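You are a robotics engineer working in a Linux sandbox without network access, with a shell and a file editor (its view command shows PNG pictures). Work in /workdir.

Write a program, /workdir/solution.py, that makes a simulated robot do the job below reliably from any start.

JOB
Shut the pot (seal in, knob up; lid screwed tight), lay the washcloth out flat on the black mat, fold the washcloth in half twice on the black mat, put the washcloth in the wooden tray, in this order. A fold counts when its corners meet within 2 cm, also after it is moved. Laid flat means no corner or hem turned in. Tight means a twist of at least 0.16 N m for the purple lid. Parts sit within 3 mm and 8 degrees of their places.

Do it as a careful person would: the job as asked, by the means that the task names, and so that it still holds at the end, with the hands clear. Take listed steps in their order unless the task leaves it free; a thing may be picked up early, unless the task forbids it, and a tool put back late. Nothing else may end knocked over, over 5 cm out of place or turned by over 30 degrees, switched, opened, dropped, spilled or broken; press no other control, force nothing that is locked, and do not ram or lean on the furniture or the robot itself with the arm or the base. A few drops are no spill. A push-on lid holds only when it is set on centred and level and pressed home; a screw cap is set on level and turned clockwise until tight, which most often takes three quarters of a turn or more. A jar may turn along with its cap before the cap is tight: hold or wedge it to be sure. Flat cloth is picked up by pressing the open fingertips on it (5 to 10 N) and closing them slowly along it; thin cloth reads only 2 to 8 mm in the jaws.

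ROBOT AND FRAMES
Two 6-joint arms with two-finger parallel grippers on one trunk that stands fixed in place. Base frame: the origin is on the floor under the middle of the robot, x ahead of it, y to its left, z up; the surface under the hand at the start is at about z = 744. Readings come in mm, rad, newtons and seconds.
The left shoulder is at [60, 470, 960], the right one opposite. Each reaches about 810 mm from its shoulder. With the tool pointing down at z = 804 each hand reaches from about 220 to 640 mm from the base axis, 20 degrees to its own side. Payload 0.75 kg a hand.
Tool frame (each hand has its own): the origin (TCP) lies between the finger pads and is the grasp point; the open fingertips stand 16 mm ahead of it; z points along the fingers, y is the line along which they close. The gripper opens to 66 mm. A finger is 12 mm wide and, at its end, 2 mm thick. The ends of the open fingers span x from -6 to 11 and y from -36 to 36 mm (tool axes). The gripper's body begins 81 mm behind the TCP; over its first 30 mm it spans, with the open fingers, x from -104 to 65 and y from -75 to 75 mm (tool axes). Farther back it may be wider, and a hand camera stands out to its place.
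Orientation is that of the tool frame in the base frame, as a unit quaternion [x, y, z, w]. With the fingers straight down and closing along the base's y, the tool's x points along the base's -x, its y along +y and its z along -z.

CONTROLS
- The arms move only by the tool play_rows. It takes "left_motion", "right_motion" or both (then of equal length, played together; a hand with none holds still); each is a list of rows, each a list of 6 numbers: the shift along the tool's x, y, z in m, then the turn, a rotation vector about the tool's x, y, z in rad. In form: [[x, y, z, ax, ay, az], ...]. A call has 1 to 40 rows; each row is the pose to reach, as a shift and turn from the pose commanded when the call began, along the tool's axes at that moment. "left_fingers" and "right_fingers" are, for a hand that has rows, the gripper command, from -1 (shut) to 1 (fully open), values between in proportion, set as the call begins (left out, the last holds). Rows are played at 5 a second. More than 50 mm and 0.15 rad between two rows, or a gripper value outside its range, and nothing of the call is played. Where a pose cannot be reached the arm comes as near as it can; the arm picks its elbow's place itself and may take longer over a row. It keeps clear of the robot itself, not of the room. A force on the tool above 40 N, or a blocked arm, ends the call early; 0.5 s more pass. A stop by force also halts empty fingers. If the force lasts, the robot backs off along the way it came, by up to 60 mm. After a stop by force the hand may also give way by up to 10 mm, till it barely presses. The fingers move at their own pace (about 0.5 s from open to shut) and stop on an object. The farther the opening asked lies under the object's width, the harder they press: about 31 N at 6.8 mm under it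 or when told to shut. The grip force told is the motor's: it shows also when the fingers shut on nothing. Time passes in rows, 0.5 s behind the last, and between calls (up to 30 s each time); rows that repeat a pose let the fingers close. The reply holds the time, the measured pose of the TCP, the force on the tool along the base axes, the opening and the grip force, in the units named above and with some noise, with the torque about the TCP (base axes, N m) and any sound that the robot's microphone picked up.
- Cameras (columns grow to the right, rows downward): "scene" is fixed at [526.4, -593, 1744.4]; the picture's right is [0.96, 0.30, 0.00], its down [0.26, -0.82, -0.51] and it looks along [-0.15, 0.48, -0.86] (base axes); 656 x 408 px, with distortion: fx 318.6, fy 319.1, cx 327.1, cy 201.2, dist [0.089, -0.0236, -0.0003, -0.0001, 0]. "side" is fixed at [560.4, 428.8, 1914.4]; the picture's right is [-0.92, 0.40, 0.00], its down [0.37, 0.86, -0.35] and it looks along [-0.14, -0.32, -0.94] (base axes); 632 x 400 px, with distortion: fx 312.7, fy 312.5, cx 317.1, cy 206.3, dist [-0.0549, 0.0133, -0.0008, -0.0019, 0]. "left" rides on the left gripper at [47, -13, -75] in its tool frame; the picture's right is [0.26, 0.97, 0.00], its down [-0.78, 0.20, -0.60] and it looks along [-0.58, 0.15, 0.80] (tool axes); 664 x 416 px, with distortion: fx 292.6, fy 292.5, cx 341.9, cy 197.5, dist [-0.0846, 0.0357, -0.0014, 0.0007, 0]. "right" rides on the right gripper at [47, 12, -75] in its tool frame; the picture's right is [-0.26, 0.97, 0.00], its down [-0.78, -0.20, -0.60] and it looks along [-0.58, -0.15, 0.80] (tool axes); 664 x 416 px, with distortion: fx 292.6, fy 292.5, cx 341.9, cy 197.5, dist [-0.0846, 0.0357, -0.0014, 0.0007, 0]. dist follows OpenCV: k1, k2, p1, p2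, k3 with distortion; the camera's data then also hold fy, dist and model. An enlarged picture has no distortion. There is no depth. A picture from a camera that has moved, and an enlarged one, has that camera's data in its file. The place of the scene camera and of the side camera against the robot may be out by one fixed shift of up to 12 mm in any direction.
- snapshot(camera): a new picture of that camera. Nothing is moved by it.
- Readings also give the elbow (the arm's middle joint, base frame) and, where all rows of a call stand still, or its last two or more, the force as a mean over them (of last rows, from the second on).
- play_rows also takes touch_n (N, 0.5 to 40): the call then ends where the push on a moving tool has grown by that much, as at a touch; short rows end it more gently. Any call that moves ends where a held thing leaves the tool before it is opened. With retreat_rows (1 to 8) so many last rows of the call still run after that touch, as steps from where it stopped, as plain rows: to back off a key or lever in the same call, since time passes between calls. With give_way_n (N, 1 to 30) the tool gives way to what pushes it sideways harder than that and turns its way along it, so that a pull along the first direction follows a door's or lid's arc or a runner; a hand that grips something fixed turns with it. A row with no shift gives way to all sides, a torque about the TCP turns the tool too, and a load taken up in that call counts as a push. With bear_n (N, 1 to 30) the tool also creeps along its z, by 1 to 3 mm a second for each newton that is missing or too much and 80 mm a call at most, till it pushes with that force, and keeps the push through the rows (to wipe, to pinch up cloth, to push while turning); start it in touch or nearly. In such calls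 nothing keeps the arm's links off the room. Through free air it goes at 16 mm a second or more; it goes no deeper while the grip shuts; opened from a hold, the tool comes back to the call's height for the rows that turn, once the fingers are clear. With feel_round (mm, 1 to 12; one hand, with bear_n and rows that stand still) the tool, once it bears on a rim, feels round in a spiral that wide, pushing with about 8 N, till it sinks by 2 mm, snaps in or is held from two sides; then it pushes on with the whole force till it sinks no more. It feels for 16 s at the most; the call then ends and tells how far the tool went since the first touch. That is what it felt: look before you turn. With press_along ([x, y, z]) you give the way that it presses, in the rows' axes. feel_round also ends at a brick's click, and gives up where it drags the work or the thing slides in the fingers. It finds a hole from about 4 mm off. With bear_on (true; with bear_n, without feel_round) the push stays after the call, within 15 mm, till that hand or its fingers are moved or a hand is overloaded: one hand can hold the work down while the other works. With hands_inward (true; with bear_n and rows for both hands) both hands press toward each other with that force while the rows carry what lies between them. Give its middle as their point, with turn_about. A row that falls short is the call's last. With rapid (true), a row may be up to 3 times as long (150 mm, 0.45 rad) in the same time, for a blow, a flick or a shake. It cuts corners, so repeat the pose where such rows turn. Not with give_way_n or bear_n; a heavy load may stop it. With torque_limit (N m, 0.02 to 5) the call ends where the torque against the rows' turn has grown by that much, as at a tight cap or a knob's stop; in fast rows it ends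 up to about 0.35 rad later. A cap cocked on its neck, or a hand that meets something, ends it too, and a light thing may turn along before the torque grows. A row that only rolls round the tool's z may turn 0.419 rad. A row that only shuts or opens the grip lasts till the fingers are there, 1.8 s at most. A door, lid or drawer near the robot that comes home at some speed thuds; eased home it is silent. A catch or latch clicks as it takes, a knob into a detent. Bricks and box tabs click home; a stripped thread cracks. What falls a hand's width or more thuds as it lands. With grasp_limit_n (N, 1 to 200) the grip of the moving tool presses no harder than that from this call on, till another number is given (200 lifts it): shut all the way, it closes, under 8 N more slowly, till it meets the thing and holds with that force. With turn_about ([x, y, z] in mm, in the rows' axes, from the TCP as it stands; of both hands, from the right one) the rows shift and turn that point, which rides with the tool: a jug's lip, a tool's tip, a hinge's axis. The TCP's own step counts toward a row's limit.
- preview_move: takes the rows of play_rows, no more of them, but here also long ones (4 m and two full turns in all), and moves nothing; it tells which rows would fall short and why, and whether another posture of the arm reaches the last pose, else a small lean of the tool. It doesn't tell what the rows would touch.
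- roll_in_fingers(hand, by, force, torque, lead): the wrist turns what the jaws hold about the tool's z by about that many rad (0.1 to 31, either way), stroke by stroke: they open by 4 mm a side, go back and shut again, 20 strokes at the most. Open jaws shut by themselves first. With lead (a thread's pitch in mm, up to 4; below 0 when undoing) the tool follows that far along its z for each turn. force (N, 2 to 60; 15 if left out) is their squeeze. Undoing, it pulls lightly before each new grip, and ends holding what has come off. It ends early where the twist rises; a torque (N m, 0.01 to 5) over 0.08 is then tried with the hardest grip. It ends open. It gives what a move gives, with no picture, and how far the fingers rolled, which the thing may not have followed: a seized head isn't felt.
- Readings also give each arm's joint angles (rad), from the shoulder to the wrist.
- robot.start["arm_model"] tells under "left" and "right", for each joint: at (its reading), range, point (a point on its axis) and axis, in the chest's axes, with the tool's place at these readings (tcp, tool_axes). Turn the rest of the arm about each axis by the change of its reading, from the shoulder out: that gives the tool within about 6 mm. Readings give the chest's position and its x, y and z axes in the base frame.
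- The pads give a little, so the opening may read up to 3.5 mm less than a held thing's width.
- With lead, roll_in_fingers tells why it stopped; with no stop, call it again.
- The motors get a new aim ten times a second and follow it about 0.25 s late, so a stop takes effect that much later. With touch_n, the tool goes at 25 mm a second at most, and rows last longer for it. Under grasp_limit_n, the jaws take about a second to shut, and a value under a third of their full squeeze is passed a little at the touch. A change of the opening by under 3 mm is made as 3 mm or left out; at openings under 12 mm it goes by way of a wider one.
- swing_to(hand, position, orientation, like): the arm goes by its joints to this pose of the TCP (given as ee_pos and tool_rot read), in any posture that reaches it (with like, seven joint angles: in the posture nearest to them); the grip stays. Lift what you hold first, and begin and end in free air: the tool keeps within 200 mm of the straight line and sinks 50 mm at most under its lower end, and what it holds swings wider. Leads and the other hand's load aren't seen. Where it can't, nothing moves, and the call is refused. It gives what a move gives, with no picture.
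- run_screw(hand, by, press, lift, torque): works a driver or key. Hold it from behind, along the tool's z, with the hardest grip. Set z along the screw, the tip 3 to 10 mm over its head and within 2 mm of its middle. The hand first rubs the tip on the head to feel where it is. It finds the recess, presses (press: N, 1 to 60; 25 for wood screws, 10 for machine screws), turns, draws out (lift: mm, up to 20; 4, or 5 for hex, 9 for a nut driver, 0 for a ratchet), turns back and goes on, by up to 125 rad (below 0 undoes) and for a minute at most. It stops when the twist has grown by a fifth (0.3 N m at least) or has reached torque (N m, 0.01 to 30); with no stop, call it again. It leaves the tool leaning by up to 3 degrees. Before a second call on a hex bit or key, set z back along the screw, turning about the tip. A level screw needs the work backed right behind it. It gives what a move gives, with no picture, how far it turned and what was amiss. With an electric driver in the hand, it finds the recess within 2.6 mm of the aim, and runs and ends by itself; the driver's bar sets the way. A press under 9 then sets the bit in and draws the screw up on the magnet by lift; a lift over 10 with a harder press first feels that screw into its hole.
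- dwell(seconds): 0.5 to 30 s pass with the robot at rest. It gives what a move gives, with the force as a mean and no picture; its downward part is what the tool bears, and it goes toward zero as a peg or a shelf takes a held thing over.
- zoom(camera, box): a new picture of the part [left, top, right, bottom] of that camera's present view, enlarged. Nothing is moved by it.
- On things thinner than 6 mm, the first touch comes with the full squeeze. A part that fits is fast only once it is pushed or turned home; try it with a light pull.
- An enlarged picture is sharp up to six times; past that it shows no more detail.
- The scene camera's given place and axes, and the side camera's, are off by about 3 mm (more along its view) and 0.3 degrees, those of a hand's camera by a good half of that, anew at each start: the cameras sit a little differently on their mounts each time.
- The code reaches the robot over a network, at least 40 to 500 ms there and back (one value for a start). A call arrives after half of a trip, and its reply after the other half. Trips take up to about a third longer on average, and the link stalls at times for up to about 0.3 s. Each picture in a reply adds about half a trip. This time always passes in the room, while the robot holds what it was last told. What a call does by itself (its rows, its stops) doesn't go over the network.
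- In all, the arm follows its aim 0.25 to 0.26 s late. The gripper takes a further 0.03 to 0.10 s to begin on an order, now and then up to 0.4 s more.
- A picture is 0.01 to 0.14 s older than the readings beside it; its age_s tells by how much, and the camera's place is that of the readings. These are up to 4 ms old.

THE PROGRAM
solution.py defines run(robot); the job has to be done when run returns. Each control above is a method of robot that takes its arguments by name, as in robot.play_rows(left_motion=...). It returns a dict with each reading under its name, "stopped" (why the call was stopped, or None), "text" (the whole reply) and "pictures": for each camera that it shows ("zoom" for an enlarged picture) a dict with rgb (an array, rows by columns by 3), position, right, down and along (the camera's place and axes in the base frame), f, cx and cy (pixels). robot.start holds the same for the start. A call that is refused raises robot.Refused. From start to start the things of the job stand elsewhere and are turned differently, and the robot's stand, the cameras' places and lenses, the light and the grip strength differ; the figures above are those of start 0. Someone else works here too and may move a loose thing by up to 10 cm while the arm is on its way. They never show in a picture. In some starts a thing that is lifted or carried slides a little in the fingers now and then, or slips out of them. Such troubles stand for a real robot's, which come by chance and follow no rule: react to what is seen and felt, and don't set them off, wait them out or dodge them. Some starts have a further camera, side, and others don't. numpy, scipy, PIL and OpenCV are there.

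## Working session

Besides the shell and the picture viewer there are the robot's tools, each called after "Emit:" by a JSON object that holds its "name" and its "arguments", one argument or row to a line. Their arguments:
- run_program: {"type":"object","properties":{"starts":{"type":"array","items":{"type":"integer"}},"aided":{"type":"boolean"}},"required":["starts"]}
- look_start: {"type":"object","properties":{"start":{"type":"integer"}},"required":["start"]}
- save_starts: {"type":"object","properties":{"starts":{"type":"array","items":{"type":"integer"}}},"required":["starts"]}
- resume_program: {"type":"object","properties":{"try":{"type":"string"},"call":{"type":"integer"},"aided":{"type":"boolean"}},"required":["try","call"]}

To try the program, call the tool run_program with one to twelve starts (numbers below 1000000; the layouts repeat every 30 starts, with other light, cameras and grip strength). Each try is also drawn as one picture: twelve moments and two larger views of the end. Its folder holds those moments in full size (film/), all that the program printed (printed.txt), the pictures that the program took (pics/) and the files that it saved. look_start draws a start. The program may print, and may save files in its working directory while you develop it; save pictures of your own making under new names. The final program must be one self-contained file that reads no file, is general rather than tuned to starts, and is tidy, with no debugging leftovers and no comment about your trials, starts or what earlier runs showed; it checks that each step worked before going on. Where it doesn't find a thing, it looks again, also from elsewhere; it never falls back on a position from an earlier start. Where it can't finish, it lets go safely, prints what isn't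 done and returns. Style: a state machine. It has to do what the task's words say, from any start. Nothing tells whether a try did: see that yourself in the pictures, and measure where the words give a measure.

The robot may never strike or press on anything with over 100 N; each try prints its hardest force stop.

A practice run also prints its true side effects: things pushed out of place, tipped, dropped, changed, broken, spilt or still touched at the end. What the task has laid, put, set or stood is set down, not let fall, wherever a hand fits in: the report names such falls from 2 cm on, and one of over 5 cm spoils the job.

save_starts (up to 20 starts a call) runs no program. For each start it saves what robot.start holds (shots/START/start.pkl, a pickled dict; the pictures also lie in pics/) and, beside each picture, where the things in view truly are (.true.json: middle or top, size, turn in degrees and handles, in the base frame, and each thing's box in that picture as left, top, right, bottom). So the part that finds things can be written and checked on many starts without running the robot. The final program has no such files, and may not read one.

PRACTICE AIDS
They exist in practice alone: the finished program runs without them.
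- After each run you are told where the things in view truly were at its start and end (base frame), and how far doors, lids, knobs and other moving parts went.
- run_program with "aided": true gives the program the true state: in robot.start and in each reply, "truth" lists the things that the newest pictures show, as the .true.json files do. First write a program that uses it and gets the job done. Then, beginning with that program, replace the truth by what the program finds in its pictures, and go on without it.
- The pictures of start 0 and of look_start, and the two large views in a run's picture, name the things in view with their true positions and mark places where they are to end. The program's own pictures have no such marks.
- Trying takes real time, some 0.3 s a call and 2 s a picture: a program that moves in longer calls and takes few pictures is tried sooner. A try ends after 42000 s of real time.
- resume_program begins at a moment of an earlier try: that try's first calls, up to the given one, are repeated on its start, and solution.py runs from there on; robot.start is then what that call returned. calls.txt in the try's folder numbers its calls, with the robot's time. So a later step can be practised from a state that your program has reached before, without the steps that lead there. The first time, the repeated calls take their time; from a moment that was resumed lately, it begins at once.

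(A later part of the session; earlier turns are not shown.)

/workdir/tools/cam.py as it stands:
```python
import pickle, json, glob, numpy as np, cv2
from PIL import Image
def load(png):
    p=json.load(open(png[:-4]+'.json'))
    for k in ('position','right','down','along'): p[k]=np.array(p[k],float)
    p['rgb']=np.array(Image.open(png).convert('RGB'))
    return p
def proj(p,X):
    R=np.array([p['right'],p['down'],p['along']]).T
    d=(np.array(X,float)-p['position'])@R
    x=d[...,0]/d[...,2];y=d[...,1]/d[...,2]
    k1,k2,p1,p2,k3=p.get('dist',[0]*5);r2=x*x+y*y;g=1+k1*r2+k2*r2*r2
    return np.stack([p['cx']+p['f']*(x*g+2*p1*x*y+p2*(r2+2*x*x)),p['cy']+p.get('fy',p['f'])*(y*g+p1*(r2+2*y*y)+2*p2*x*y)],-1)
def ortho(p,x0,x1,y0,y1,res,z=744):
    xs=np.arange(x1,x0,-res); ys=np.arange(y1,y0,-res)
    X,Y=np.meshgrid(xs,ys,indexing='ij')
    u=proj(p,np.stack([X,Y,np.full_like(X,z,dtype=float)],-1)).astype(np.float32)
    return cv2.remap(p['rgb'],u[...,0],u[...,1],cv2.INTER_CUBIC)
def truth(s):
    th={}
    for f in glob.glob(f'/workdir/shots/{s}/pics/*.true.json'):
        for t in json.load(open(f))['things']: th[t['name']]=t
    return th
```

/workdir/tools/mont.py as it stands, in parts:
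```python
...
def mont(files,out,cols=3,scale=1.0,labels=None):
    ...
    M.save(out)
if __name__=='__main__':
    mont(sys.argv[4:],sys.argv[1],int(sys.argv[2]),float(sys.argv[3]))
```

Emit:
{"name": "run_program", "arguments": {
  "starts": [0,3,8,14],
  "aided": true
}}

```text
start 0: the program ran to its end; ended at 139 s after 90 calls; force stops 0; side effects: none; picture: runs/005_start0/film.png
truly, at the start (base frame, mm): body butter pot middle [329.0, 371.0, 766.0], turned -95.0 degrees; white seal middle [410.0, 619.0, 746.0], turned 43.0 degrees; purple lid middle [315.0, 464.0, 750.0], turned -130.0 degrees; washcloth middle [557.0, 480.0, 757.0], its own corners [[566.0, 472.0, 741.0], [602.0, 387.0, 741.0], [498.0, 544.0, 741.0], [534.0, 624.0, 746.0]], 30% lying open; black mat top [490.0, 50.0, 744.0], turned -90.0 degrees; cloth tray top [495.0, -363.0, 746.0], turned -90.0 degrees
truly, at the end (base frame, mm): body butter pot middle [329.0, 371.0, 766.0], turned -95.0 degrees; white seal middle [410.0, 619.0, 746.0], turned 43.0 degrees; purple lid middle [315.0, 464.0, 750.0], turned -130.0 degrees; washcloth middle [557.0, 480.0, 757.0], its own corners [[566.0, 472.0, 741.0], [602.0, 387.0, 741.0], [498.0, 544.0, 741.0], [534.0, 624.0, 746.0]], 30% lying open; black mat top [490.0, 50.0, 744.0], turned -90.0 degrees; cloth tray top [495.0, -363.0, 746.0], turned -90.0 degrees
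-3.9  1.3] [-0.4 -0.4  0.4] [-3.3, -5.7, 0.3] [0.997, 0.501, 0.0, 1.45, 0.042, 1.288, -0.571] None
right [ 574.4 -196.6  967.5] [-2.6  1.  -3.6] [ 0.3  1.2 -0.3] [-5.8, -3.3, -0.7] [0.597, 0.595, 0.0, 1.08, -0.339, 1.159, -0.642] None
right [290.2 -17.7 875. ] [ 1.7 -0.1 -4.4] [-0.4 -1.1  0.9] [-4.2, -7.0, -0.3] [1.091, 0.712, 0.0, 1.124, 0.016, 1.419, -0.271] None
right [ 396.  -150.9  885. ] [  1.   -2.2 -11.3] [-0.3  1.  -0.6] [5.6, 3.5, -2.3] [0.682, 0.686, 0.0, 1.201, 0.168, 1.566, 0.185] None
right [323.6 -40.  934.1] [-3.3 -1.3 -4. ] [-1.5  0.1 -0.2] [2.0, 3.0, -2.2] [1.012, 0.609, 0.0, 1.107, 0.031, 1.506, -0.946] None
right [294.9 -28.6 914.3] [0.4 2.1 3.9] [ 0.7 -0.3  0.4] [4.0, 7.3, 0.4] [1.087, 0.538, 0.0, 1.267, -0.009, 1.311, -0.916] None
right [ 464.8 -122.7  865.1] [ 2.7  0.5 14.9] [ 1.3 -0.5 -0.2] [-0.7, 0.5, 1.9] [0.627, 0.532, 0.0, 1.456, 0.283, 0.883, -0.984] None
right [ 469.5 -258.2  915.9] [-2.   1.  -3.5] [0.4 0.  0. ] [-5.9, -3.3, -0.2] [0.428, 0.604, 0.0, 1.201, 0.124, 1.604, -0.688] None
right [344.2 -95.6 949.2] [ -2.8  -1.6 -14.5] [-1.8  0.9  0.2] [2.2, 1.8, -2.7] [0.925, 0.429, 0.0, 1.389, -0.003, 1.337, 0.003] None
right [272.2 108.6 893.8] [ 2.7  2.5 14.7] [ 1.4 -1.1 -0. ] [-1.5, -7.8, -1.0] [1.333, 0.754, 0.0, 1.011, -0.436, 1.026, 1.162] None
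right [ 342.4 -106.3  988.9] [  2.2   0.3 -10.5] [-1.1  0.7 -0.3] [1.6, 3.2, -2.8] [0.927, 0.459, 0.0, 1.197, -0.044, 1.6, 0.59] None
right [ 322.5 -189.2  904.5] [0.1 1.  5. ] [0.5 0.1 0.3] [4.5, 4.3, -1.7] [0.831, 0.138, 0.0, 1.923, -0.026, 0.979, -0.986] None
right [309.3 -68.9 920.2] [-0.2 -2.   6.6] [ 0.6 -0.7  0.2] [-2.3, -4.6, -0.4] [1.038, 0.384, 0.0, 1.492, -0.065, 1.183, -0.26] None
right [304.6 -51.2 930.3] [ 2.  -0.4 -0.1] [ 0.3 -0.2 -0.4] [-2.8, -5.6, -0.3] [1.04, 0.497, 0.0, 1.293, -0.007, 1.363, -0.316] None
right [ 485.  -211.5  917.2] [-0.8  1.5 -1. ] [ 0.1  0.5 -0.1] [-1.2, 0.1, -0.3] [0.45, 0.384, 0.0, 1.573, 0.309, 0.951, -1.33] None
right [317.1 -65.6 921.7] [-1.4 -0.9 -0.2] [-0.3 -0.5  0.4] [-4.0, -5.9, -0.5] [0.983, 0.548, 0.0, 1.241, 0.056, 1.466, -0.316] None
right [ 412.  -132.2  921.4] [  1.1  -0.2 -11.3] [-0.7  1.2 -0.3] [6.8, 6.6, -1.0] [0.763, 0.531, 0.0, 1.307, 0.002, 1.325, -1.189] None
right [526.7 -61.3 903.7] [-2.7  0.7 12.2] [ 0.3 -0.5  0.4] [-6.0, -5.0, -0.1] [0.621, 0.759, 0.0, 0.96, 0.363, 1.079, 0.298] None
right [ 281.2   43.9 1018.7] [  0.    1.4 -11.6] [-0.7 -0.2 -0.1] [-0.8, -0.2, -2.1] [1.262, 0.522, 0.0, 1.049, -0.286, 1.283, -0.415] None

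start 3: the program ran to its end; ended at 113 s after 90 calls; force stops 0; side effects: none; picture: runs/005_start3/film.png
truly, at the start (base frame, mm): body butter pot middle [446.0, 355.0, 766.0], turned 69.0 degrees; white seal middle [415.0, 537.0, 746.0], turned -52.0 degrees; purple lid middle [506.0, 480.0, 751.0], turned 1.0 degrees; washcloth middle [615.0, 383.0, 757.0], its own corners [[627.0, 353.0, 745.0], [673.0, 286.0, 741.0], [544.0, 415.0, 745.0], [616.0, 527.0, 743.0]], 33% lying open; black mat top [590.0, 0.0, 744.0], turned -90.0 degrees; cloth tray top [541.0, -382.0, 746.0], turned -90.0 degrees
truly, at the end (base frame, mm): body butter pot middle [446.0, 355.0, 766.0], turned 69.0 degrees; white seal middle [415.0, 537.0, 746.0], turned -52.0 degrees; purple lid middle [506.0, 480.0, 751.0], turned 1.0 degrees; washcloth middle [615.0, 383.0, 757.0], its own corners [[627.0, 353.0, 745.0], [673.0, 286.0, 741.0], [544.0, 415.0, 745.0], [616.0, 527.0, 743.0]], 33% lying open; black mat top [590.0, 0.0, 744.0], turned -90.0 degrees; cloth tray top [541.0, -382.0, 746.0], turned -90.0 degrees; wooden tray middle [541.0, -382.0, 754.0], turned -90.0 degrees
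4] [ 0.2  0.8 -0.3] [-8.0, -2.4, -1.3] [0.295, 0.62, 0.0, 1.187, 0.281, 1.096, -1.262] None
right [ 417.1 -115.6  921.7] [-2.6 -0.3 -1.5] [ 0.1 -0.7  0.9] [-6.8, -4.9, -1.2] [0.761, 0.634, 0.0, 1.096, 0.059, 1.517, -0.321] None
right [ 512.  -182.2  921.4] [-0.2 -1.6  1. ] [-0.3  0.6 -0.4] [-5.3, -2.5, -0.5] [0.565, 0.693, 0.0, 0.981, 0.0, 1.473, -1.187] None
right [ 381.2   -6.1 1018.7] [-0.1 -1.1 -8.4] [-0.9 -0.2  0.6] [-1.4, -3.4, -2.4] [1.061, 0.532, 0.0, 1.019, -0.284, 1.299, -0.435] None
right [ 510.7 -248.   962.9] [ 1.1  1.4 -5. ] [ 0.8  0.5 -0.6] [5.8, 4.0, -0.7] [0.531, 0.302, 0.0, 1.564, -0.225, 0.929, 0.033] None
right [385.4 -81.4 882. ] [-0.5 -2.6  7.4] [-0.1 -1.1  0.2] [-3.2, -5.5, -0.5] [0.908, 0.503, 0.0, 1.436, -0.106, 1.066, -0.063] None
right [ 406.6 -295.4  885.2] [ 0.5  5.1 -5.2] [ 0.2  0.6 -0.6] [4.5, 2.0, -1.9] [0.464, 0.305, 0.0, 1.785, 0.026, 1.134, -0.634] None
right [ 538.3 -299.6  860.3] [-5.4 -1.6  4.6] [0.2 0.3 0.6] [-5.2, -1.8, 1.5] [0.358, 0.459, 0.0, 1.62, -0.051, 0.792, 0.86] None
right [ 447.9 -314.8  902.2] [ 4.   2.4 -5. ] [ 0.1 -0.1  0.1] [4.8, 1.7, -1.0] [0.281, 0.117, 0.0, 2.089, 0.44, 0.529, -0.962] None
right [ 420.5 -150.3  984.5] [-1.9 -3.9  2.7] [-0.3 -0.4 -0.6] [-2.6, -4.7, -1.7] [0.824, 0.202, 0.0, 1.611, -0.291, 1.004, -0.827] None
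right [378.6 -48.2 900.8] [ 0.8 -0.7  1.5] [-0.1 -0.3  0.8] [-4.7, -6.6, -1.5] [0.916, 0.7, 0.0, 1.038, 0.014, 1.435, -0.625] None
right [396.9 -93.9 945.6] [ -1.    4.3 -10.8] [-0.8  0.9 -0.3] [6.2, 6.7, -0.4] [0.846, 0.457, 0.0, 1.351, 0.0, 1.183, 0.168] None
right [ 490.7 -201.6  912.7] [-0.1 -4.1  1.7] [ 0.7  0.3 -0.4] [6.0, 4.1, 0.3] [0.606, 0.415, 0.0, 1.51, -0.168, 0.981, -0.127] None
right [ 461.  -307.3 1014.6] [-2.7  2.7  8.1] [ 0.6 -0.9  0.1] [-6.9, -3.1, -2.4] [0.447, 0.45, 0.0, 1.091, -0.122, 1.871, -1.164] None
right [ 410.3 -257.2  908.1] [ 2.4 -2.2 -6.8] [-0.5  0.5  0.2] [6.6, 2.7, 0.0] [0.534, 0.311, 0.0, 1.695, 0.01, 1.183, -0.353] None
right [ 497.7 -277.1  921.4] [-0.9  0.9 -1.6] [-0.2  0.3 -0.2] [6.0, 3.6, -1.1] [0.501, 0.246, 0.0, 1.799, -0.314, 0.709, 0.279] None
right [ 424.4 -165.8  944.8] [-1.1 -3.4  6.1] [-0.  -0.9  0.1] [-4.7, -4.1, -1.7] [0.665, 0.323, 0.0, 1.51, 0.066, 1.157, 0.079] None
right [ 423.9 -123.9  875.7] [3.8 3.8 4.6] [ 0.6 -0.5 -0.4] [1.5, 0.5, 1.2] [0.667, 0.461, 0.0, 1.573, 0.316, 0.873, -0.297] None
right [ 498.3 -250.9  897.5] [ -3.3   0.9 -12. ] [-0.4  1.6  0.3] [6.1, 3.5, -1.1] [0.515, 0.412, 0.0, 1.614, -0.145, 0.904, -0.731] None

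start 8: the program ran to its end; ended at 134 s after 90 calls; force stops 0; side effects: none; picture: runs/005_start8/film.png
truly, at the start (base frame, mm): body butter pot middle [383.0, 267.0, 766.0], turned -100.0 degrees; white seal middle [280.0, 385.0, 746.0], turned -117.0 degrees; purple lid middle [347.0, 530.0, 750.0], turned -71.0 degrees; washcloth middle [474.0, 392.0, 758.0], its own corners [[512.0, 395.0, 743.0], [551.0, 297.0, 748.0], [422.0, 443.0, 741.0], [424.0, 530.0, 748.0]], 29% lying open; black mat top [440.0, 0.0, 744.0], turned -90.0 degrees; cloth tray top [482.0, -371.0, 746.0], turned -93.0 degrees
truly, at the end (base frame, mm): body butter pot middle [383.0, 267.0, 766.0], turned -100.0 degrees; white seal middle [280.0, 385.0, 746.0], turned -117.0 degrees; purple lid middle [347.0, 530.0, 750.0], turned -71.0 degrees; washcloth middle [474.0, 392.0, 758.0], its own corners [[512.0, 395.0, 743.0], [551.0, 297.0, 748.0], [422.0, 443.0, 741.0], [424.0, 530.0, 748.0]], 29% lying open; black mat top [440.0, 0.0, 744.0], turned -90.0 degrees; cloth tray top [482.0, -371.0, 746.0], turned -93.0 degrees; wooden tray middle [482.0, -371.0, 754.0], turned -93.0 degrees
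[ 1.2  0.2 -6.9] [-0.7  0.3 -0.1] [3.9, 5.4, -0.4] [1.03, 0.33, 0.0, 1.765, 0.052, 1.155, -0.579] None
right [215.6   8.3 890.7] [-2.  -0.5  7.2] [ 0.8 -0.2  0.4] [-1.9, -5.0, 0.5] [1.248, 0.543, 0.0, 1.328, 0.03, 1.225, -0.113] None
right [ 524.4 -246.6  967.5] [-3.3 -0.8 -1.3] [ 0.4  0.7 -0.4] [-4.5, -3.5, 0.2] [0.572, 0.34, 0.0, 1.492, -0.377, 1.011, -0.559] None
right [240.2 -67.7 875. ] [ 3.8 -3.4 -2.5] [-0.6 -1.1  0.4] [-2.6, -5.1, 0.2] [1.131, 0.478, 0.0, 1.532, 0.016, 1.246, -0.274] None
right [ 346.  -200.9  885. ] [-2.4  0.2 -6.7] [ 0.   1.5 -0. ] [0.6, -0.1, -1.6] [0.672, 0.45, 0.0, 1.599, 0.175, 1.408, 0.14] None
right [273.6 -90.  934.1] [ 0.8 -0.2 -7.5] [-1.4 -0.  -0.6] [0.9, 0.9, -2.9] [1.042, 0.379, 0.0, 1.501, 0.031, 1.342, -0.955] None
right [244.9 -78.6 914.3] [-0.3  3.8  2.7] [ 0.6 -0.4  0.9] [2.0, 6.8, -0.5] [1.14, 0.321, 0.0, 1.621, -0.014, 1.173, -0.915] None
right [ 515.1 -175.1  878.7] [-0.5 -3.1  9.2] [ 1.2 -0.1 -0.4] [-5.4, -4.3, -0.3] [0.576, 0.684, 0.0, 1.114, -0.014, 1.283, 0.955] None
right [ 414.8 -172.7  865.1] [-0.7  1.7 -9.1] [-0.8  1.   0.1] [4.7, 3.4, -2.2] [0.613, 0.382, 0.0, 1.794, 0.305, 0.742, -1.038] None
right [ 427.9 -204.1  886.2] [-0.5 -1.5  8. ] [ 0.9 -1.2  0.1] [-4.9, -4.2, 0.0] [0.693, 0.562, 0.0, 1.332, -0.161, 1.47, 1.265] None
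right [ 419.5 -308.2  915.9] [-0.7  1.3 -6.5] [-0.4  0.9 -0.2] [-0.9, -1.7, -3.0] [0.368, 0.4, 0.0, 1.559, 0.115, 1.47, -0.702] None
right [ 294.2 -145.6  949.2] [-1.  -3.2 -3. ] [-1.  -0.   0.1] [0.4, -0.3, -2.6] [0.946, 0.18, 0.0, 1.726, -0.007, 1.229, 0.003] None
right [410.9 -22.5 923.9] [ 2.2  2.5 12.1] [ 0.9 -0.8 -0.2] [-5.0, -5.7, -0.9] [0.897, 0.641, 0.0, 1.047, 0.026, 1.216, -1.107] None
right [222.2  58.6 893.8] [-0.9 -2.4  0.3] [ 0.1 -0.4  0.1] [-0.2, -5.5, 0.5] [1.407, 0.534, 0.0, 1.447, -0.501, 0.86, 1.29] None
right [ 292.4 -156.3  988.9] [ 3.   1.  -8.6] [-0.9  0.7 -0.2] [0.9, 2.2, -3.0] [0.949, 0.213, 0.0, 1.566, -0.042, 1.477, 0.593] None
right [266.9 -19.8 939. ] [-0.1 -0.9 10.1] [ 0.5 -0.6 -0.1] [-2.5, -5.3, -1.5] [1.14, 0.45, 0.0, 1.309, -0.002, 1.304, -0.052] None
right [ 272.5 -239.2  904.5] [-0.1  4.5 -2.6] [0.3 0.4 0.3] [3.4, 3.6, -0.3] [0.848, -0.047, 0.0, 2.187, -0.026, 0.908, -0.976] None
right [ 259.3 -118.9  920.2] [-0.4 -2.9  2.5] [ 0.  -0.3  0.1] [-2.2, -3.8, -0.2] [1.082, 0.182, 0.0, 1.81, -0.068, 1.08, -0.246] None
right [ 254.6 -101.2  930.3] [ 2.  -1.   0.6] [ 0.2 -0.3 -0.5] [-2.5, -5.2, -1.0] [1.084, 0.271, 0.0, 1.651, -0.007, 1.232, -0.314] None

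start 14: the program ran to its end; ended at 118 s after 90 calls; force stops 0; side effects: none; picture: runs/005_start14/film.png
truly, at the start (base frame, mm): body butter pot middle [339.0, 327.0, 766.0], turned -68.0 degrees; white seal middle [357.0, 444.0, 746.0], turned 83.0 degrees; purple lid middle [335.0, 545.0, 750.0], turned -18.0 degrees; washcloth middle [546.0, 432.0, 762.0], its own corners [[562.0, 430.0, 741.0], [601.0, 344.0, 741.0], [467.0, 466.0, 741.0], [480.0, 557.0, 742.0]], 26% lying open; black mat top [490.0, 50.0, 744.0], turned -90.0 degrees; cloth tray top [463.0, -355.0, 746.0], turned -90.0 degrees; wooden tray middle [463.0, -355.0, 754.0], turned -90.0 degrees
truly, at the end (base frame, mm): body butter pot middle [339.0, 327.0, 766.0], turned -68.0 degrees; white seal middle [357.0, 444.0, 746.0], turned 83.0 degrees; purple lid middle [335.0, 545.0, 750.0], turned -18.0 degrees; washcloth middle [546.0, 432.0, 762.0], its own corners [[562.0, 430.0, 741.0], [601.0, 344.0, 741.0], [467.0, 466.0, 741.0], [480.0, 557.0, 742.0]], 26% lying open; black mat top [490.0, 50.0, 744.0], turned -90.0 degrees; cloth tray top [463.0, -355.0, 746.0], turned -90.0 degrees
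 -3.4  1.7] [-0.1  0.1  0.4] [-3.1, -5.5, 0.2] [0.993, 0.504, 0.0, 1.445, 0.052, 1.292, -0.579] None
right [ 574.4 -196.6  967.5] [-3.3  0.7 -4. ] [ 0.2  0.9 -0.1] [-6.3, -3.9, -1.1] [0.599, 0.588, 0.0, 1.093, -0.346, 1.148, -0.639] None
right [290.2 -17.7 875. ] [ 3.5 -0.6 -2.3] [-0.4 -1.   0.5] [-3.5, -7.7, -0.4] [1.086, 0.712, 0.0, 1.117, 0.017, 1.426, -0.269] None
right [ 396.  -150.9  885. ] [ -0.2   0.8 -10. ] [-0.5  0.6 -0.1] [4.7, 4.0, -1.6] [0.691, 0.686, 0.0, 1.194, 0.164, 1.567, 0.187] None
right [323.6 -40.  934.1] [-3.3 -1.4 -3.8] [-1.1  0.5 -0.3] [0.4, -0.7, -3.4] [1.009, 0.609, 0.0, 1.107, 0.04, 1.508, -0.949] None
right [294.9 -28.6 914.3] [0.1 3.1 3.1] [ 0.5 -0.6  0.7] [3.5, 8.2, 0.1] [1.089, 0.541, 0.0, 1.264, -0.016, 1.309, -0.915] None
right [ 464.8 -122.7  865.1] [ 4.  -3.4 12.6] [ 1.1 -0.2 -0.6] [-2.1, -2.4, 0.9] [0.62, 0.534, 0.0, 1.457, 0.281, 0.885, -0.981] None
right [ 469.5 -258.2  915.9] [-3.4  1.3 -2.5] [0.5 0.2 0.3] [-7.2, -2.6, -1.4] [0.429, 0.6, 0.0, 1.204, 0.126, 1.604, -0.693] None
right [344.2 -95.6 949.2] [ -0.3  -0.3 -14.5] [-1.7  0.9  0.2] [-0.3, -0.8, -3.1] [0.923, 0.436, 0.0, 1.377, -0.003, 1.34, 0.002] None
right [272.2 108.6 893.8] [ 4.1  0.4 14.6] [ 0.9 -1.5  0.1] [-2.7, -10.2, -0.4] [1.333, 0.752, 0.0, 1.016, -0.447, 1.028, 1.162] None
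right [ 342.4 -106.3  988.9] [-0.5  0.8 -9.6] [-0.4  0.7 -0.7] [2.1, 2.6, -1.8] [0.929, 0.449, 0.0, 1.213, -0.037, 1.59, 0.599] None
right [ 322.5 -189.2  904.5] [0.1 2.4 2.7] [ 0.3 -0.1  0.2] [2.9, 5.0, 0.3] [0.836, 0.145, 0.0, 1.922, -0.033, 0.976, -0.979] None
right [309.3 -68.9 920.2] [-1.8 -2.4  4.8] [ 0.5 -0.6  0.2] [-3.1, -5.5, -1.0] [1.038, 0.384, 0.0, 1.497, -0.061, 1.182, -0.26] None
right [304.6 -51.2 930.3] [ 2.3 -1.4 -0.3] [ 0.  -0.3 -0.4] [-4.5, -6.9, -1.1] [1.038, 0.497, 0.0, 1.295, -0.007, 1.365, -0.319] None
right [ 485.  -211.5  917.2] [-3.4 -0.1 -1.2] [ 0.1  1.1 -0. ] [-4.0, -2.4, 0.3] [0.447, 0.38, 0.0, 1.576, 0.314, 0.962, -1.335] None
right [317.1 -65.6 921.7] [ 1.1  1.  -1.8] [-0.1 -0.8  0.7] [-5.1, -6.9, -1.2] [0.983, 0.557, 0.0, 1.234, 0.052, 1.459, -0.321] None
right [ 412.  -132.2  921.4] [ 2.2 -0.4 -8.9] [-0.7  1.1 -0.7] [7.0, 6.4, -0.1] [0.759, 0.529, 0.0, 1.3, 0.003, 1.33, -1.187] None
right [526.7 -61.3 903.7] [-3.   1.2 11.2] [ 0.4 -0.7  0.6] [-3.4, -2.0, -0.1] [0.623, 0.759, 0.0, 0.963, 0.367, 1.073, 0.291] None
right [ 281.2   43.9 1018.7] [  0.2  -0.  -15.6] [-1.6  0.1 -0.5] [-0.7, -1.3, -3.7] [1.26, 0.529, 0.0, 1.047, -0.286, 1.292, -0.414] None
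```

```bash
cd /workdir; ls runs; ls runs/*_start3
```

```text
003_start0
005_start0
005_start14
005_start3
005_start8
cal.pkl
calls.txt
film
film.png
pics
printed.txt
solution.py
```

```bash
cd /workdir
cat > tools/calfit.py <<'E'
import sys; sys.path.insert(0,'/workdir/tools')
from cam import *; from mont import mont
from scipy.optimize import least_squares
from scipy.spatial.transform import Rotation as Rot
from scipy import ndimage as ndi
np.set_printoptions(precision=1,suppress=True,linewidth=200)
def rv(v): return Rot.from_rotvec(v).as_matrix()
def moved(p,v,piv):
    q=dict(p); W=rv(v[:3])
    for k in('right','down','along'): q[k]=W@p[k]
    q['position']=piv+W@(p['position']-piv)+v[3:]
    return q
def edges(pic):
    f=cv2.GaussianBlur(pic['rgb'].astype(np.float32),(0,0),0.8)+3
    b=np.log(f[...,2]/f[...,0]); g=f.mean(2)
    tb=np.median(b[b>np.percentile(b,99)-0.25])
    return f,b,g,tb
def model(m):
    P=[];N=[]
    for (x0,x1,y0,y1,z,sg) in ((m[0]-210,m[0]+210,m[1]-215,m[1]+215,744,1),):
        for t in np.linspace(0.02,.98,80):
            P+=[[x0,y0+(y1-y0)*t,z],[x1,y0+(y1-y0)*t,z],[x0+(x1-x0)*t,y0,z],[x0+(x1-x0)*t,y1,z]]
            N+=[[-1,0,0],[1,0,0],[0,-1,0],[0,1,0]]
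    return np.array(P,float),np.array(N,float)
def match(pic,E,P,N,W):
    f,b,g,tb=E
    d=(P-pic['position'])@pic['along']; ok=d>0.45*np.linalg.norm(P-pic['position'],axis=1)
    P=P[ok].copy();N=N[ok]
    facing=((pic['position']-P)*N).sum(1)>0
    P[facing,2]=740
    u=proj(pic,P); t=proj(pic,P+np.cross(N,[0,0,1]))-u; n=proj(pic,P+N)-u
    t/=np.linalg.norm(t,axis=1)[:,None]; n=n-(n*t).sum(1)[:,None]*t; n/=np.linalg.norm(n,axis=1)[:,None]
    s=np.arange(-W-6,W+6.01,.5)
    U=(u[:,None]+n[:,None]*s[None,:,None]).astype(np.float32)
    B=cv2.remap(b,U[...,0],U[...,1],cv2.INTER_LINEAR,borderValue=np.nan); G=cv2.remap(g,U[...,0],U[...,1],cv2.INTER_LINEAR,borderValue=np.nan)
    tg=np.median(g[b>tb-.1])
    out=[]
    for i in range(len(P)):
        bi=B[i];gi=G[i]
        ins=(np.abs(bi-(tb-0.5))<0.2)&(gi>0.42*tg); outs=bi>tb-0.2
        k=np.where(ins[:-16]&ins[2:-14]&outs[14:-2]&outs[16:])[0]+8
        if not len(k): continue
        k=k[np.argmin(np.abs(s[k]))]
        lo=max(0,k-8); seg=bi[lo:k+9]; 
        if np.isnan(seg).any(): continue
        j=np.argmax(np.diff(seg))+lo
        out.append((P[i],u[i]+n[i]*(s[j]+.25),n[i],N[i]))
    return [np.array(x) for x in zip(*out)] if out else None
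def locate(pic,m,piv,v=None):
    E=edges(pic); P,N=model(m); v=np.zeros(6) if v is None else v
    for W in (45,25,10,5):
        M=match(moved(pic,v,piv),E,P,N,W)
        if M is None: return v,None,0
        def res(v): return np.r_[((proj(moved(pic,v,piv),M[0])-M[1])*M[2]).sum(1),v[:3]/0.08,v[3:]/15]
        o=least_squares(res,v,loss='soft_l1',f_scale=1,x_scale=[.01]*3+[3]*3); v=o.x
    return v,M,np.median(np.abs(o.fun))
if __name__=='__main__':
  for s in (0,3,8,14):
    D=pickle.load(open(f'/workdir/runs/005_start{s}/cal.pkl','rb')); m=D['T']['black mat']['top']; ims=[]
    for d in D['data']:
        v,M,e=locate(d['pic'],m,d['pose'][0]); d['v']=v;d['M']=M
        ns=0 if M is None else sum((np.abs(M[3]@a-1)<.1).sum()>6 for a in np.array([[1,0,0],[-1,0,0],[0,1,0],[0,-1,0]]))
        d['ns']=ns
        if s==0 and ns>=3: print(s,d['h'],ns,len(M[0]),round(e,2),'w',np.degrees(v[:3]),'wtool',np.degrees(d['pose'][1].T@v[:3]),'t',v[3:])
        im=d['pic']['rgb'].copy()
        if M is not None:
            for u in M[1]: cv2.circle(im,tuple(int(x) for x in u),2,(255,0,0))
        ims.append(Image.fromarray(im))
        d['pic']={k:x for k,x in d['pic'].items() if k!='rgb'}
    pickle.dump(D,open(f'/workdir/viz/cal{s}.pkl','wb'))
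    if s==0: mont(ims[:6]+ims[22:28],'/workdir/viz/a.png',4,.6)
E
python3 tools/calfit.py
```

```text
0 left 3 121 0.26 w [-2.3 -1.6  3.1] wtool [-2.4 -1.  -3.3] t [-5.4 -2.2  7.2]
0 left 3 185 0.25 w [-0.5 -1.6  3. ] wtool [ 0.1 -1.6 -3.1] t [ 0.2 -4.   6.3]
0 left 3 147 0.24 w [-2.4 -1.   2.9] wtool [-0.9 -2.2 -3.1] t [-6.1 -4.   6.5]
0 left 3 119 0.24 w [-2.8 -0.7  2.8] wtool [-1.8 -1.7 -3.2] t [-5.9 -4.5  6.6]
0 left 3 114 0.23 w [-0.6 -1.8  3.3] wtool [ 1.3 -1.6 -3.2] t [-3.2 -4.1  5.4]
0 left 3 149 0.25 w [-2.3 -0.2  2.9] wtool [ 1.4 -1.6 -3. ] t [-9.8 -8.   7. ]
0 left 3 102 0.25 w [-1.  -2.3  3.1] wtool [ 2.1 -1.1 -3.1] t [-5.8 -5.5  1.2]
0 left 4 188 0.25 w [-1.8 -1.2  3.3] wtool [ 0.8 -2.  -3.3] t [-6.2 -7.   6.3]
0 left 3 121 0.25 w [-1.1 -1.7  3.4] wtool [-0.9 -2.  -3.3] t [-2.9 -2.6  5.4]
0 left 3 138 0.25 w [-0.9 -1.6  3.2] wtool [-0.5 -1.8 -3.2] t [-0.1 -0.8  7.2]
0 left 3 111 0.25 w [-2.1 -1.3  3.1] wtool [-0.9 -2.2 -3.1] t [-6.5 -6.9  3.7]
0 left 4 168 0.25 w [-1.6 -1.4  3.2] wtool [ 1.4 -1.5 -3.2] t [-6.1 -8.2  3.6]
0 left 4 147 0.24 w [-1.1 -2.1  3.3] wtool [-1.1 -2.1 -3.2] t [-3.2 -3.   4.4]
0 left 3 230 0.23 w [-1.4 -1.4  3.2] wtool [-0.5 -1.8 -3.2] t [-1.9  3.1 10.8]
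0 left 3 159 0.25 w [-1.6 -0.8  3.5] wtool [-1.1 -2.1 -3.1] t [-3.6 -3.5  5.4]
0 left 4 169 0.25 w [-1.  -2.   3.3] wtool [-0.4 -2.2 -3.3] t [-2.6 -4.3  3.6]
0 right 3 139 0.25 w [ 2.9 -3.6  1.8] wtool [ 0.2 -4.2 -2.6] t [-10.   11.2   8.4]
0 right 4 261 0.25 w [ 1.4 -3.7  2.5] wtool [ 3.2 -2.1 -2.7] t [-4.2  4.1  7.3]
0 right 3 142 0.23 w [ 2.3 -3.2  2.3] wtool [ 3.3 -2.1 -2.3] t [-6.  10.9  2.7]
0 right 3 139 0.25 w [ 0.1 -4.   2.8] wtool [ 3.8 -2.2 -2.1] t [-6.5  9.3  9.1]
0 right 3 130 0.24 w [ 2.6 -3.1  2.1] wtool [ 2.7 -3.1 -2. ] t [-8.  13.6  1.8]
0 right 3 109 0.24 w [ 2.8 -3.3  1.8] wtool [ 4.2 -1.2 -1.8] t [-6.6  9.5  0.4]
0 right 4 145 0.25 w [ 0.6 -4.4  1.6] wtool [ 3.5 -1.2 -2.9] t [-3.8  6.3  3.8]
0 right 4 240 0.25 w [ 0.1 -4.1  1.6] wtool [ 3.8 -1.5 -1.6] t [-1.8  2.1 -1.6]
0 right 4 191 0.24 w [ 2.  -3.7  2.1] wtool [ 1.8 -3.8 -2. ] t [-5.4 11.7  3.3]
0 right 3 138 0.24 w [ 2.4 -2.7  3.3] wtool [-3.  -3.  -2.5] t [-14.7  18.1   9.3]
0 right 4 245 0.25 w [ 1.9 -3.6  2.7] wtool [ 3.8 -1.1 -2.7] t [-5.2  8.4  4.3]
0 right 4 212 0.25 w [ 2.5 -3.3  2.5] wtool [ 2.5 -3.4 -2.4] t [-7.6 12.5  4.6]
0 right 4 186 0.25 w [ 2.6 -3.3  2.1] wtool [ 2.7 -3.2 -2.1] t [-6.8 12.   3.2]
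0 right 4 224 0.25 w [-0.2 -4.4  1.3] wtool [ 3.7  0.2 -2.7] t [-2.7  1.7  3.2]
0 right 4 212 0.24 w [ 2.4 -3.5  1.9] wtool [ 2.8 -3.1 -1.9] t [-6.1 10.9  1.3]
0 right 4 185 0.26 w [ 1.4 -3.8  2.2] wtool [ 4.1  0.1 -2.1] t [-4.1  8.5  2.4]
0 right 3 107 0.24 w [ 0.4 -4.9  0.7] wtool [ 0.2 -4.1 -2.8] t [-3.7  6.5  3.9]
0 right 3 143 0.24 w [ 2.9 -2.7  2.8] wtool [ 2.7 -3.4 -2.1] t [-11.2  11.2  11.5]
```

View /workdir/viz/a.png

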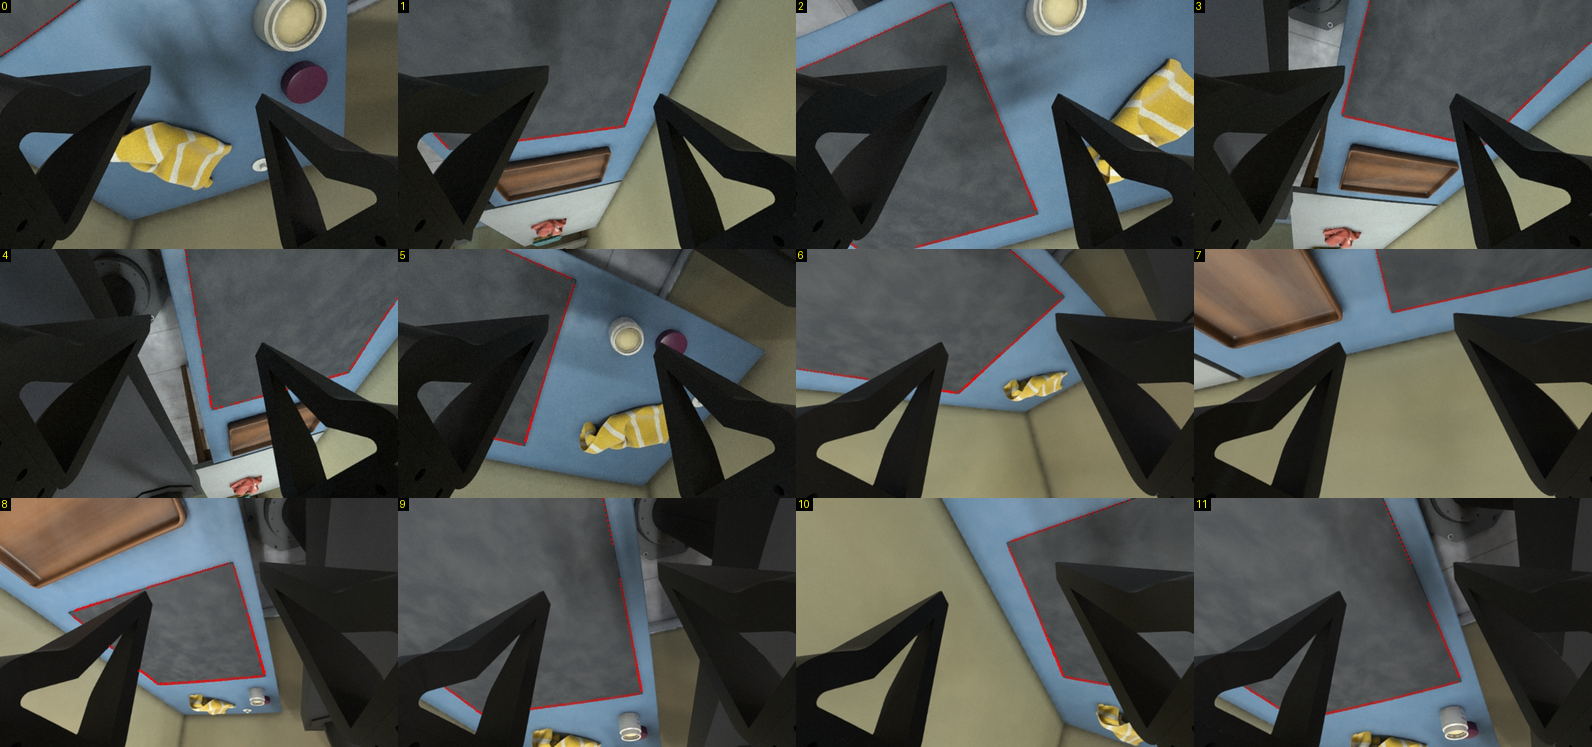

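```bash
cd /workdir; cat > tools/calfit2.py <<'E'
import sys; sys.path.insert(0,'/workdir/tools')
from calfit import *
def chain(mod,chest,q):
    W=np.eye(3);t=np.zeros(3);ax=[];pt=[]
    for j in range(7):
        a=np.array(mod['axis'][j]);p=np.array(mod['point'][j])
        if not a.any(): continue
        a=W@a;p=W@p+t; ax.append(a/np.linalg.norm(a));pt.append(p+chest)
        Q=rv(ax[-1]*(q[j]-mod['at'][j])); W=Q@W; t=Q@(t-p)+p
    return np.array(ax),np.array(pt),W@mod['tcp']+t+chest
def err(d,x,terms):
    ax,pt=d['ax'],d['pt'];p,R=d['pose']
    dq=x[:6].copy()
    tq=np.array([np.cross((pt[4]+p)/2-pt[j],[0,0,-1])@ax[j] for j in range(6)])/500
    dq+=x[12:18]*tq
    dq+=x[21:27]*d['dir']
    dq+=x[27:33]*np.array([d['q'][j] for j in (0,1,3,4,5,6)])
    W=np.eye(3);t=np.zeros(3)
    for j in range(5,-1,-1):
        Q=rv(ax[j]*dq[j]); W=Q@W; t=Q@(t-pt[j])+pt[j]
    p2=W@p+t+x[18:21]; R2=W@R@rv(x[6:9]); p2=p2+R2@x[9:12]
    return np.r_[Rot.from_matrix(R2@R.T).as_rotvec(),p2-p]
sets={'joint':range(6),'joint+sag':[*range(6),*range(12,18)],'joint+tool':range(12),'j+tool+sag':range(18),'j+t+s+base':range(21),'+backlash':range(27),'+scale':[*range(21),*range(27,33)]}
sig=np.r_[[.05]*6,[.02]*3,[4]*3,[.03]*6,[5]*3,[.01]*6,[.01]*6]
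for s in (0,3,8,14):
    D=pickle.load(open(f'/workdir/viz/cal{s}.pkl','rb'))
    for h in('left','right'):
        L=[d for d in D['data'] if d['h']==h]; prev=None
        for d in L:
            d['ax'],d['pt'],tcp=chain(D['model'][h],np.array(D['chest']),d['q']); d['fkerr']=tcp-d['pose'][0]
            q=np.array(d['q'])[[0,1,3,4,5,6]]; d['dir']=np.sign(q-prev) if prev is not None else 0*q; prev=q
        L=[d for d in L if d['ns']>=2]
        print(s,h,len(L),'fk err',np.abs([d['fkerr'] for d in L]).max(0))
        for name,idx in sets.items():
            idx=list(idx)
            def full(y): x=np.zeros(33);x[idx]=y;return x
            def res(y):
                x=full(y)
                return np.concatenate([((proj(moved(d['pic'],err(d,x,0),d['pose'][0]),d['M'][0][::5])-d['M'][1][::5])*d['M'][2][::5]).sum(1) for d in L]+[y/sig[idx]])
            o=least_squares(res,np.zeros(len(idx)),x_scale=sig[idx],loss='soft_l1',max_nfev=12)
            x=full(o.x); e=np.array([err(d,x,0)-d['v'] for d in L if d['ns']>=3])
            print('  %-12s px %.2f'%(name,np.sqrt(np.mean(np.minimum(o.fun**2,25)))),'rot rms',np.degrees(np.sqrt((e[:,:3]**2).mean(0))).round(2),'pos',np.sqrt((e[:,3:]**2).mean(0)),end=' ')
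            if name in('j+t+s+base','+backlash'): print('\n      dq',np.degrees(x[:6]),'tool',np.degrees(x[6:9]),x[9:12],'sag',np.degrees(x[12:18]),'base',x[18:21],'bl',np.degrees(x[21:27]))
            else: print()
        if s!=0 and h=='left': break
E
time python3 tools/calfit2.py
```

```text
0 left 21 fk err [0.6 0.5 0.7]
  joint        px 1.92 rot rms [0.2 0.3 0.4] pos [2.9 3.2 3.4] 
  joint+sag    px 1.77 rot rms [0.2 0.3 0.4] pos [2.9 3.2 2.8] 
  joint+tool   px 1.61 rot rms [0.3 0.5 0.1] pos [2.5 3.2 4.2] 
  j+tool+sag   px 1.35 rot rms [0.2 0.5 0.1] pos [2.6 3.  3.5] 
  j+t+s+base   px 0.55 rot rms [0.2 0.4 0.1] pos [1.8 1.5 2.6] 
      dq [-0.1  0.6 -1.   0.  -1.5  2.9] tool [-0.2 -0.2 -0.3] [ 1.7 -0.8 -1.8] sag [ 0.  -0.4 -0.2  1.6 -0.2 -0. ] base [-11.7   1.3  -2.2] bl [0. 0. 0. 0. 0. 0.]
  +backlash    px 0.99 rot rms [0.1 0.3 0.3] pos [1.8 1.9 2.4] 
      dq [ 0.2 -0.9  0.5  0.2 -1.8  2.6] tool [-0.2  0.  -0.4] [ 1.6 -0.9 -0.2] sag [-0.   0.  -0.1  0.  -0.1  0. ] base [-3.9 -0.1 -0. ] bl [ 0.1  0.1  0.  -0.   0.   0.1]
  +scale       px 0.44 rot rms [0.2 0.3 0.1] pos [1.7 1.4 2. ] 
0 right 21 fk err [0.7 0.6 0.6]
  joint        px 2.01 rot rms [0.2 0.2 0.7] pos [1.8 3.9 2.6] 
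  joint+sag    px 1.88 rot rms [0.2 0.3 0.7] pos [1.5 4.1 2.2] 
  joint+tool   px 1.81 rot rms [0.2 0.3 0.4] pos [0.9 3.4 2.9] 
  j+tool+sag   px 1.71 rot rms [0.2 0.3 0.5] pos [1.  3.5 2.7] 
  j+t+s+base   px 1.07 rot rms [0.2 0.3 0.3] pos [0.9 2.3 2.5] 
      dq [ 1.1 -0.6  0.8 -2.  -4.  -0.7] tool [ 0.  -0.3 -0.1] [ 0.2  2.  -0.4] sag [-0.   0.2 -0.2  0.1 -0.3  0. ] base [-8.9 -2.2 -0.4] bl [0. 0. 0. 0. 0. 0.]
  +backlash    px 0.60 rot rms [0.2 0.3 0.1] pos [1.5 1.5 2. ] 
      dq [ 0.6  0.1 -0.1 -2.1 -3.5 -0.8] tool [-0.2 -0.3 -0.2] [ 0.5 -0.   0.1] sag [-0.  -0.1 -0.6  0.3 -0.5 -0. ] base [-17.    0.4  -1.1] bl [ 0.  0.  0.  0. -0. -0.]
  +scale       px 0.99 rot rms [0.2 0.2 0.3] pos [1.2 2.1 2.1] 
3 left 20 fk err [0.7 0.5 0.9]
  joint        px 2.05 rot rms [0.3 0.4 0.2] pos [1.7 3.1 2.9] 
  joint+sag    px 1.87 rot rms [0.3 0.3 0.2] pos [1.7 2.8 2.5] 
  joint+tool   px 1.65 rot rms [0.2 0.4 0.1] pos [2.5 2.1 4.7] 
  j+tool+sag   px 1.47 rot rms [0.3 0.5 0.1] pos [2.7 2.6 4. ] 
  j+t+s+base   px 0.50 rot rms [0.1 0.4 0.1] pos [1.3 1.4 2.7] 
      dq [-0.9  0.2 -0.2  2.7 -1.7  1.9] tool [ 0.1 -0.1 -0.3] [-2.1  1.7  1.1] sag [ 0.  -0.2 -1.   1.3  0.3 -0. ] base [-12.4   3.7  -4.2] bl [0. 0. 0. 0. 0. 0.]
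  +backlash    px 1.10 rot rms [0.2 0.2 0.1] pos [1.1 1.4 2.3] 
      dq [-0.6 -0.4  0.6  2.9 -2.1  2. ] tool [ 0.  -0.4 -0.3] [-0.4  1.4  0.8] sag [ 0.  -0.1 -0.1  0.  -0.1  0. ] base [-4.2  2.4 -1.1] bl [ 0.1  0.   0.   0.   0.1 -0. ]
  +scale       px 0.41 rot rms [0.1 0.3 0.1] pos [1.2 1.3 1.6] 
8 left 20 fk err [0.9 0.6 1. ]
  joint        px 1.04 rot rms [0.1 0.4 0.4] pos [2.6 1.8 2.2] 
  joint+sag    px 0.96 rot rms [0.1 0.3 0.4] pos [2.4 1.9 2.3] 
  joint+tool   px 0.66 rot rms [0.2 0.4 0.1] pos [1.7 1.3 2.8] 
  j+tool+sag   px 0.61 rot rms [0.1 0.4 0.1] pos [1.7 1.3 2.6] 
  j+t+s+base   px 0.50 rot rms [0.1 0.4 0.1] pos [1.5 1.  2.7] 
      dq [ 0.6  0.4 -0.2 -1.9  1.4  1.2] tool [ 0.  -0.3 -0.2] [0.1 1.4 1. ] sag [ 0.  -0.3 -0.2  0.3 -0.6 -0. ] base [3.5 1.6 0.2] bl [0. 0. 0. 0. 0. 0.]
  +backlash    px 0.48 rot rms [0.1 0.4 0.1] pos [1.4 1.  2.5] 
      dq [ 0.6  0.3 -0.1 -2.   1.4  1.2] tool [ 0.1 -0.2 -0.2] [0.1 1.6 0.5] sag [ 0.  -0.3 -0.2  0.2 -0.5 -0. ] base [ 3.5  1.  -0.1] bl [0. 0. 0. 0. 0. 0.]
  +scale       px 0.39 rot rms [0.1 0.4 0.1] pos [1.6 0.7 2.6] 
14 left 20 fk err [0.5 0.6 1. ]
  joint        px 1.48 rot rms [0.2 0.3 0.2] pos [1.2 1.9 2.2] 
  joint+sag    px 1.37 rot rms [0.3 0.2 0.2] pos [1.4 1.9 2.2] 
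  joint+tool   px 0.90 rot rms [0.2 0.3 0.1] pos [1.5 1.7 3.2] 
  j+tool+sag   px 0.82 rot rms [0.1 0.3 0.1] pos [1.5 1.7 2.7] 
  j+t+s+base   px 0.58 rot rms [0.1 0.2 0.1] pos [1.3 1.3 2.1] 
      dq [-0.   0.5 -0.5  0.3  0.1 -4.2] tool [ 0.1 -0.5  0.6] [-2.3  0.8  0.8] sag [ 0.  -0.4 -0.4  0.7 -1.1  0. ] base [-3.9  2.6 -1. ] bl [0. 0. 0. 0. 0. 0.]
  +backlash    px 0.51 rot rms [0.1 0.2 0.1] pos [1.4 1.3 2.1] 
      dq [-0.1  0.2 -0.2  0.3  0.  -4.2] tool [ 0.  -0.4  0.6] [-2.5  0.6  0.5] sag [-0.  -0.3 -0.3  1.  -1.4  0. ] base [-3.2  1.9 -2. ] bl [0.  0.1 0.  0.  0.  0. ]
  +scale       px 0.41 rot rms [0.1 0.2 0.1] pos [1.4 1.1 2.1] 
real	0m39.122s
user	0m59.481s
sys	0m0.079s
```

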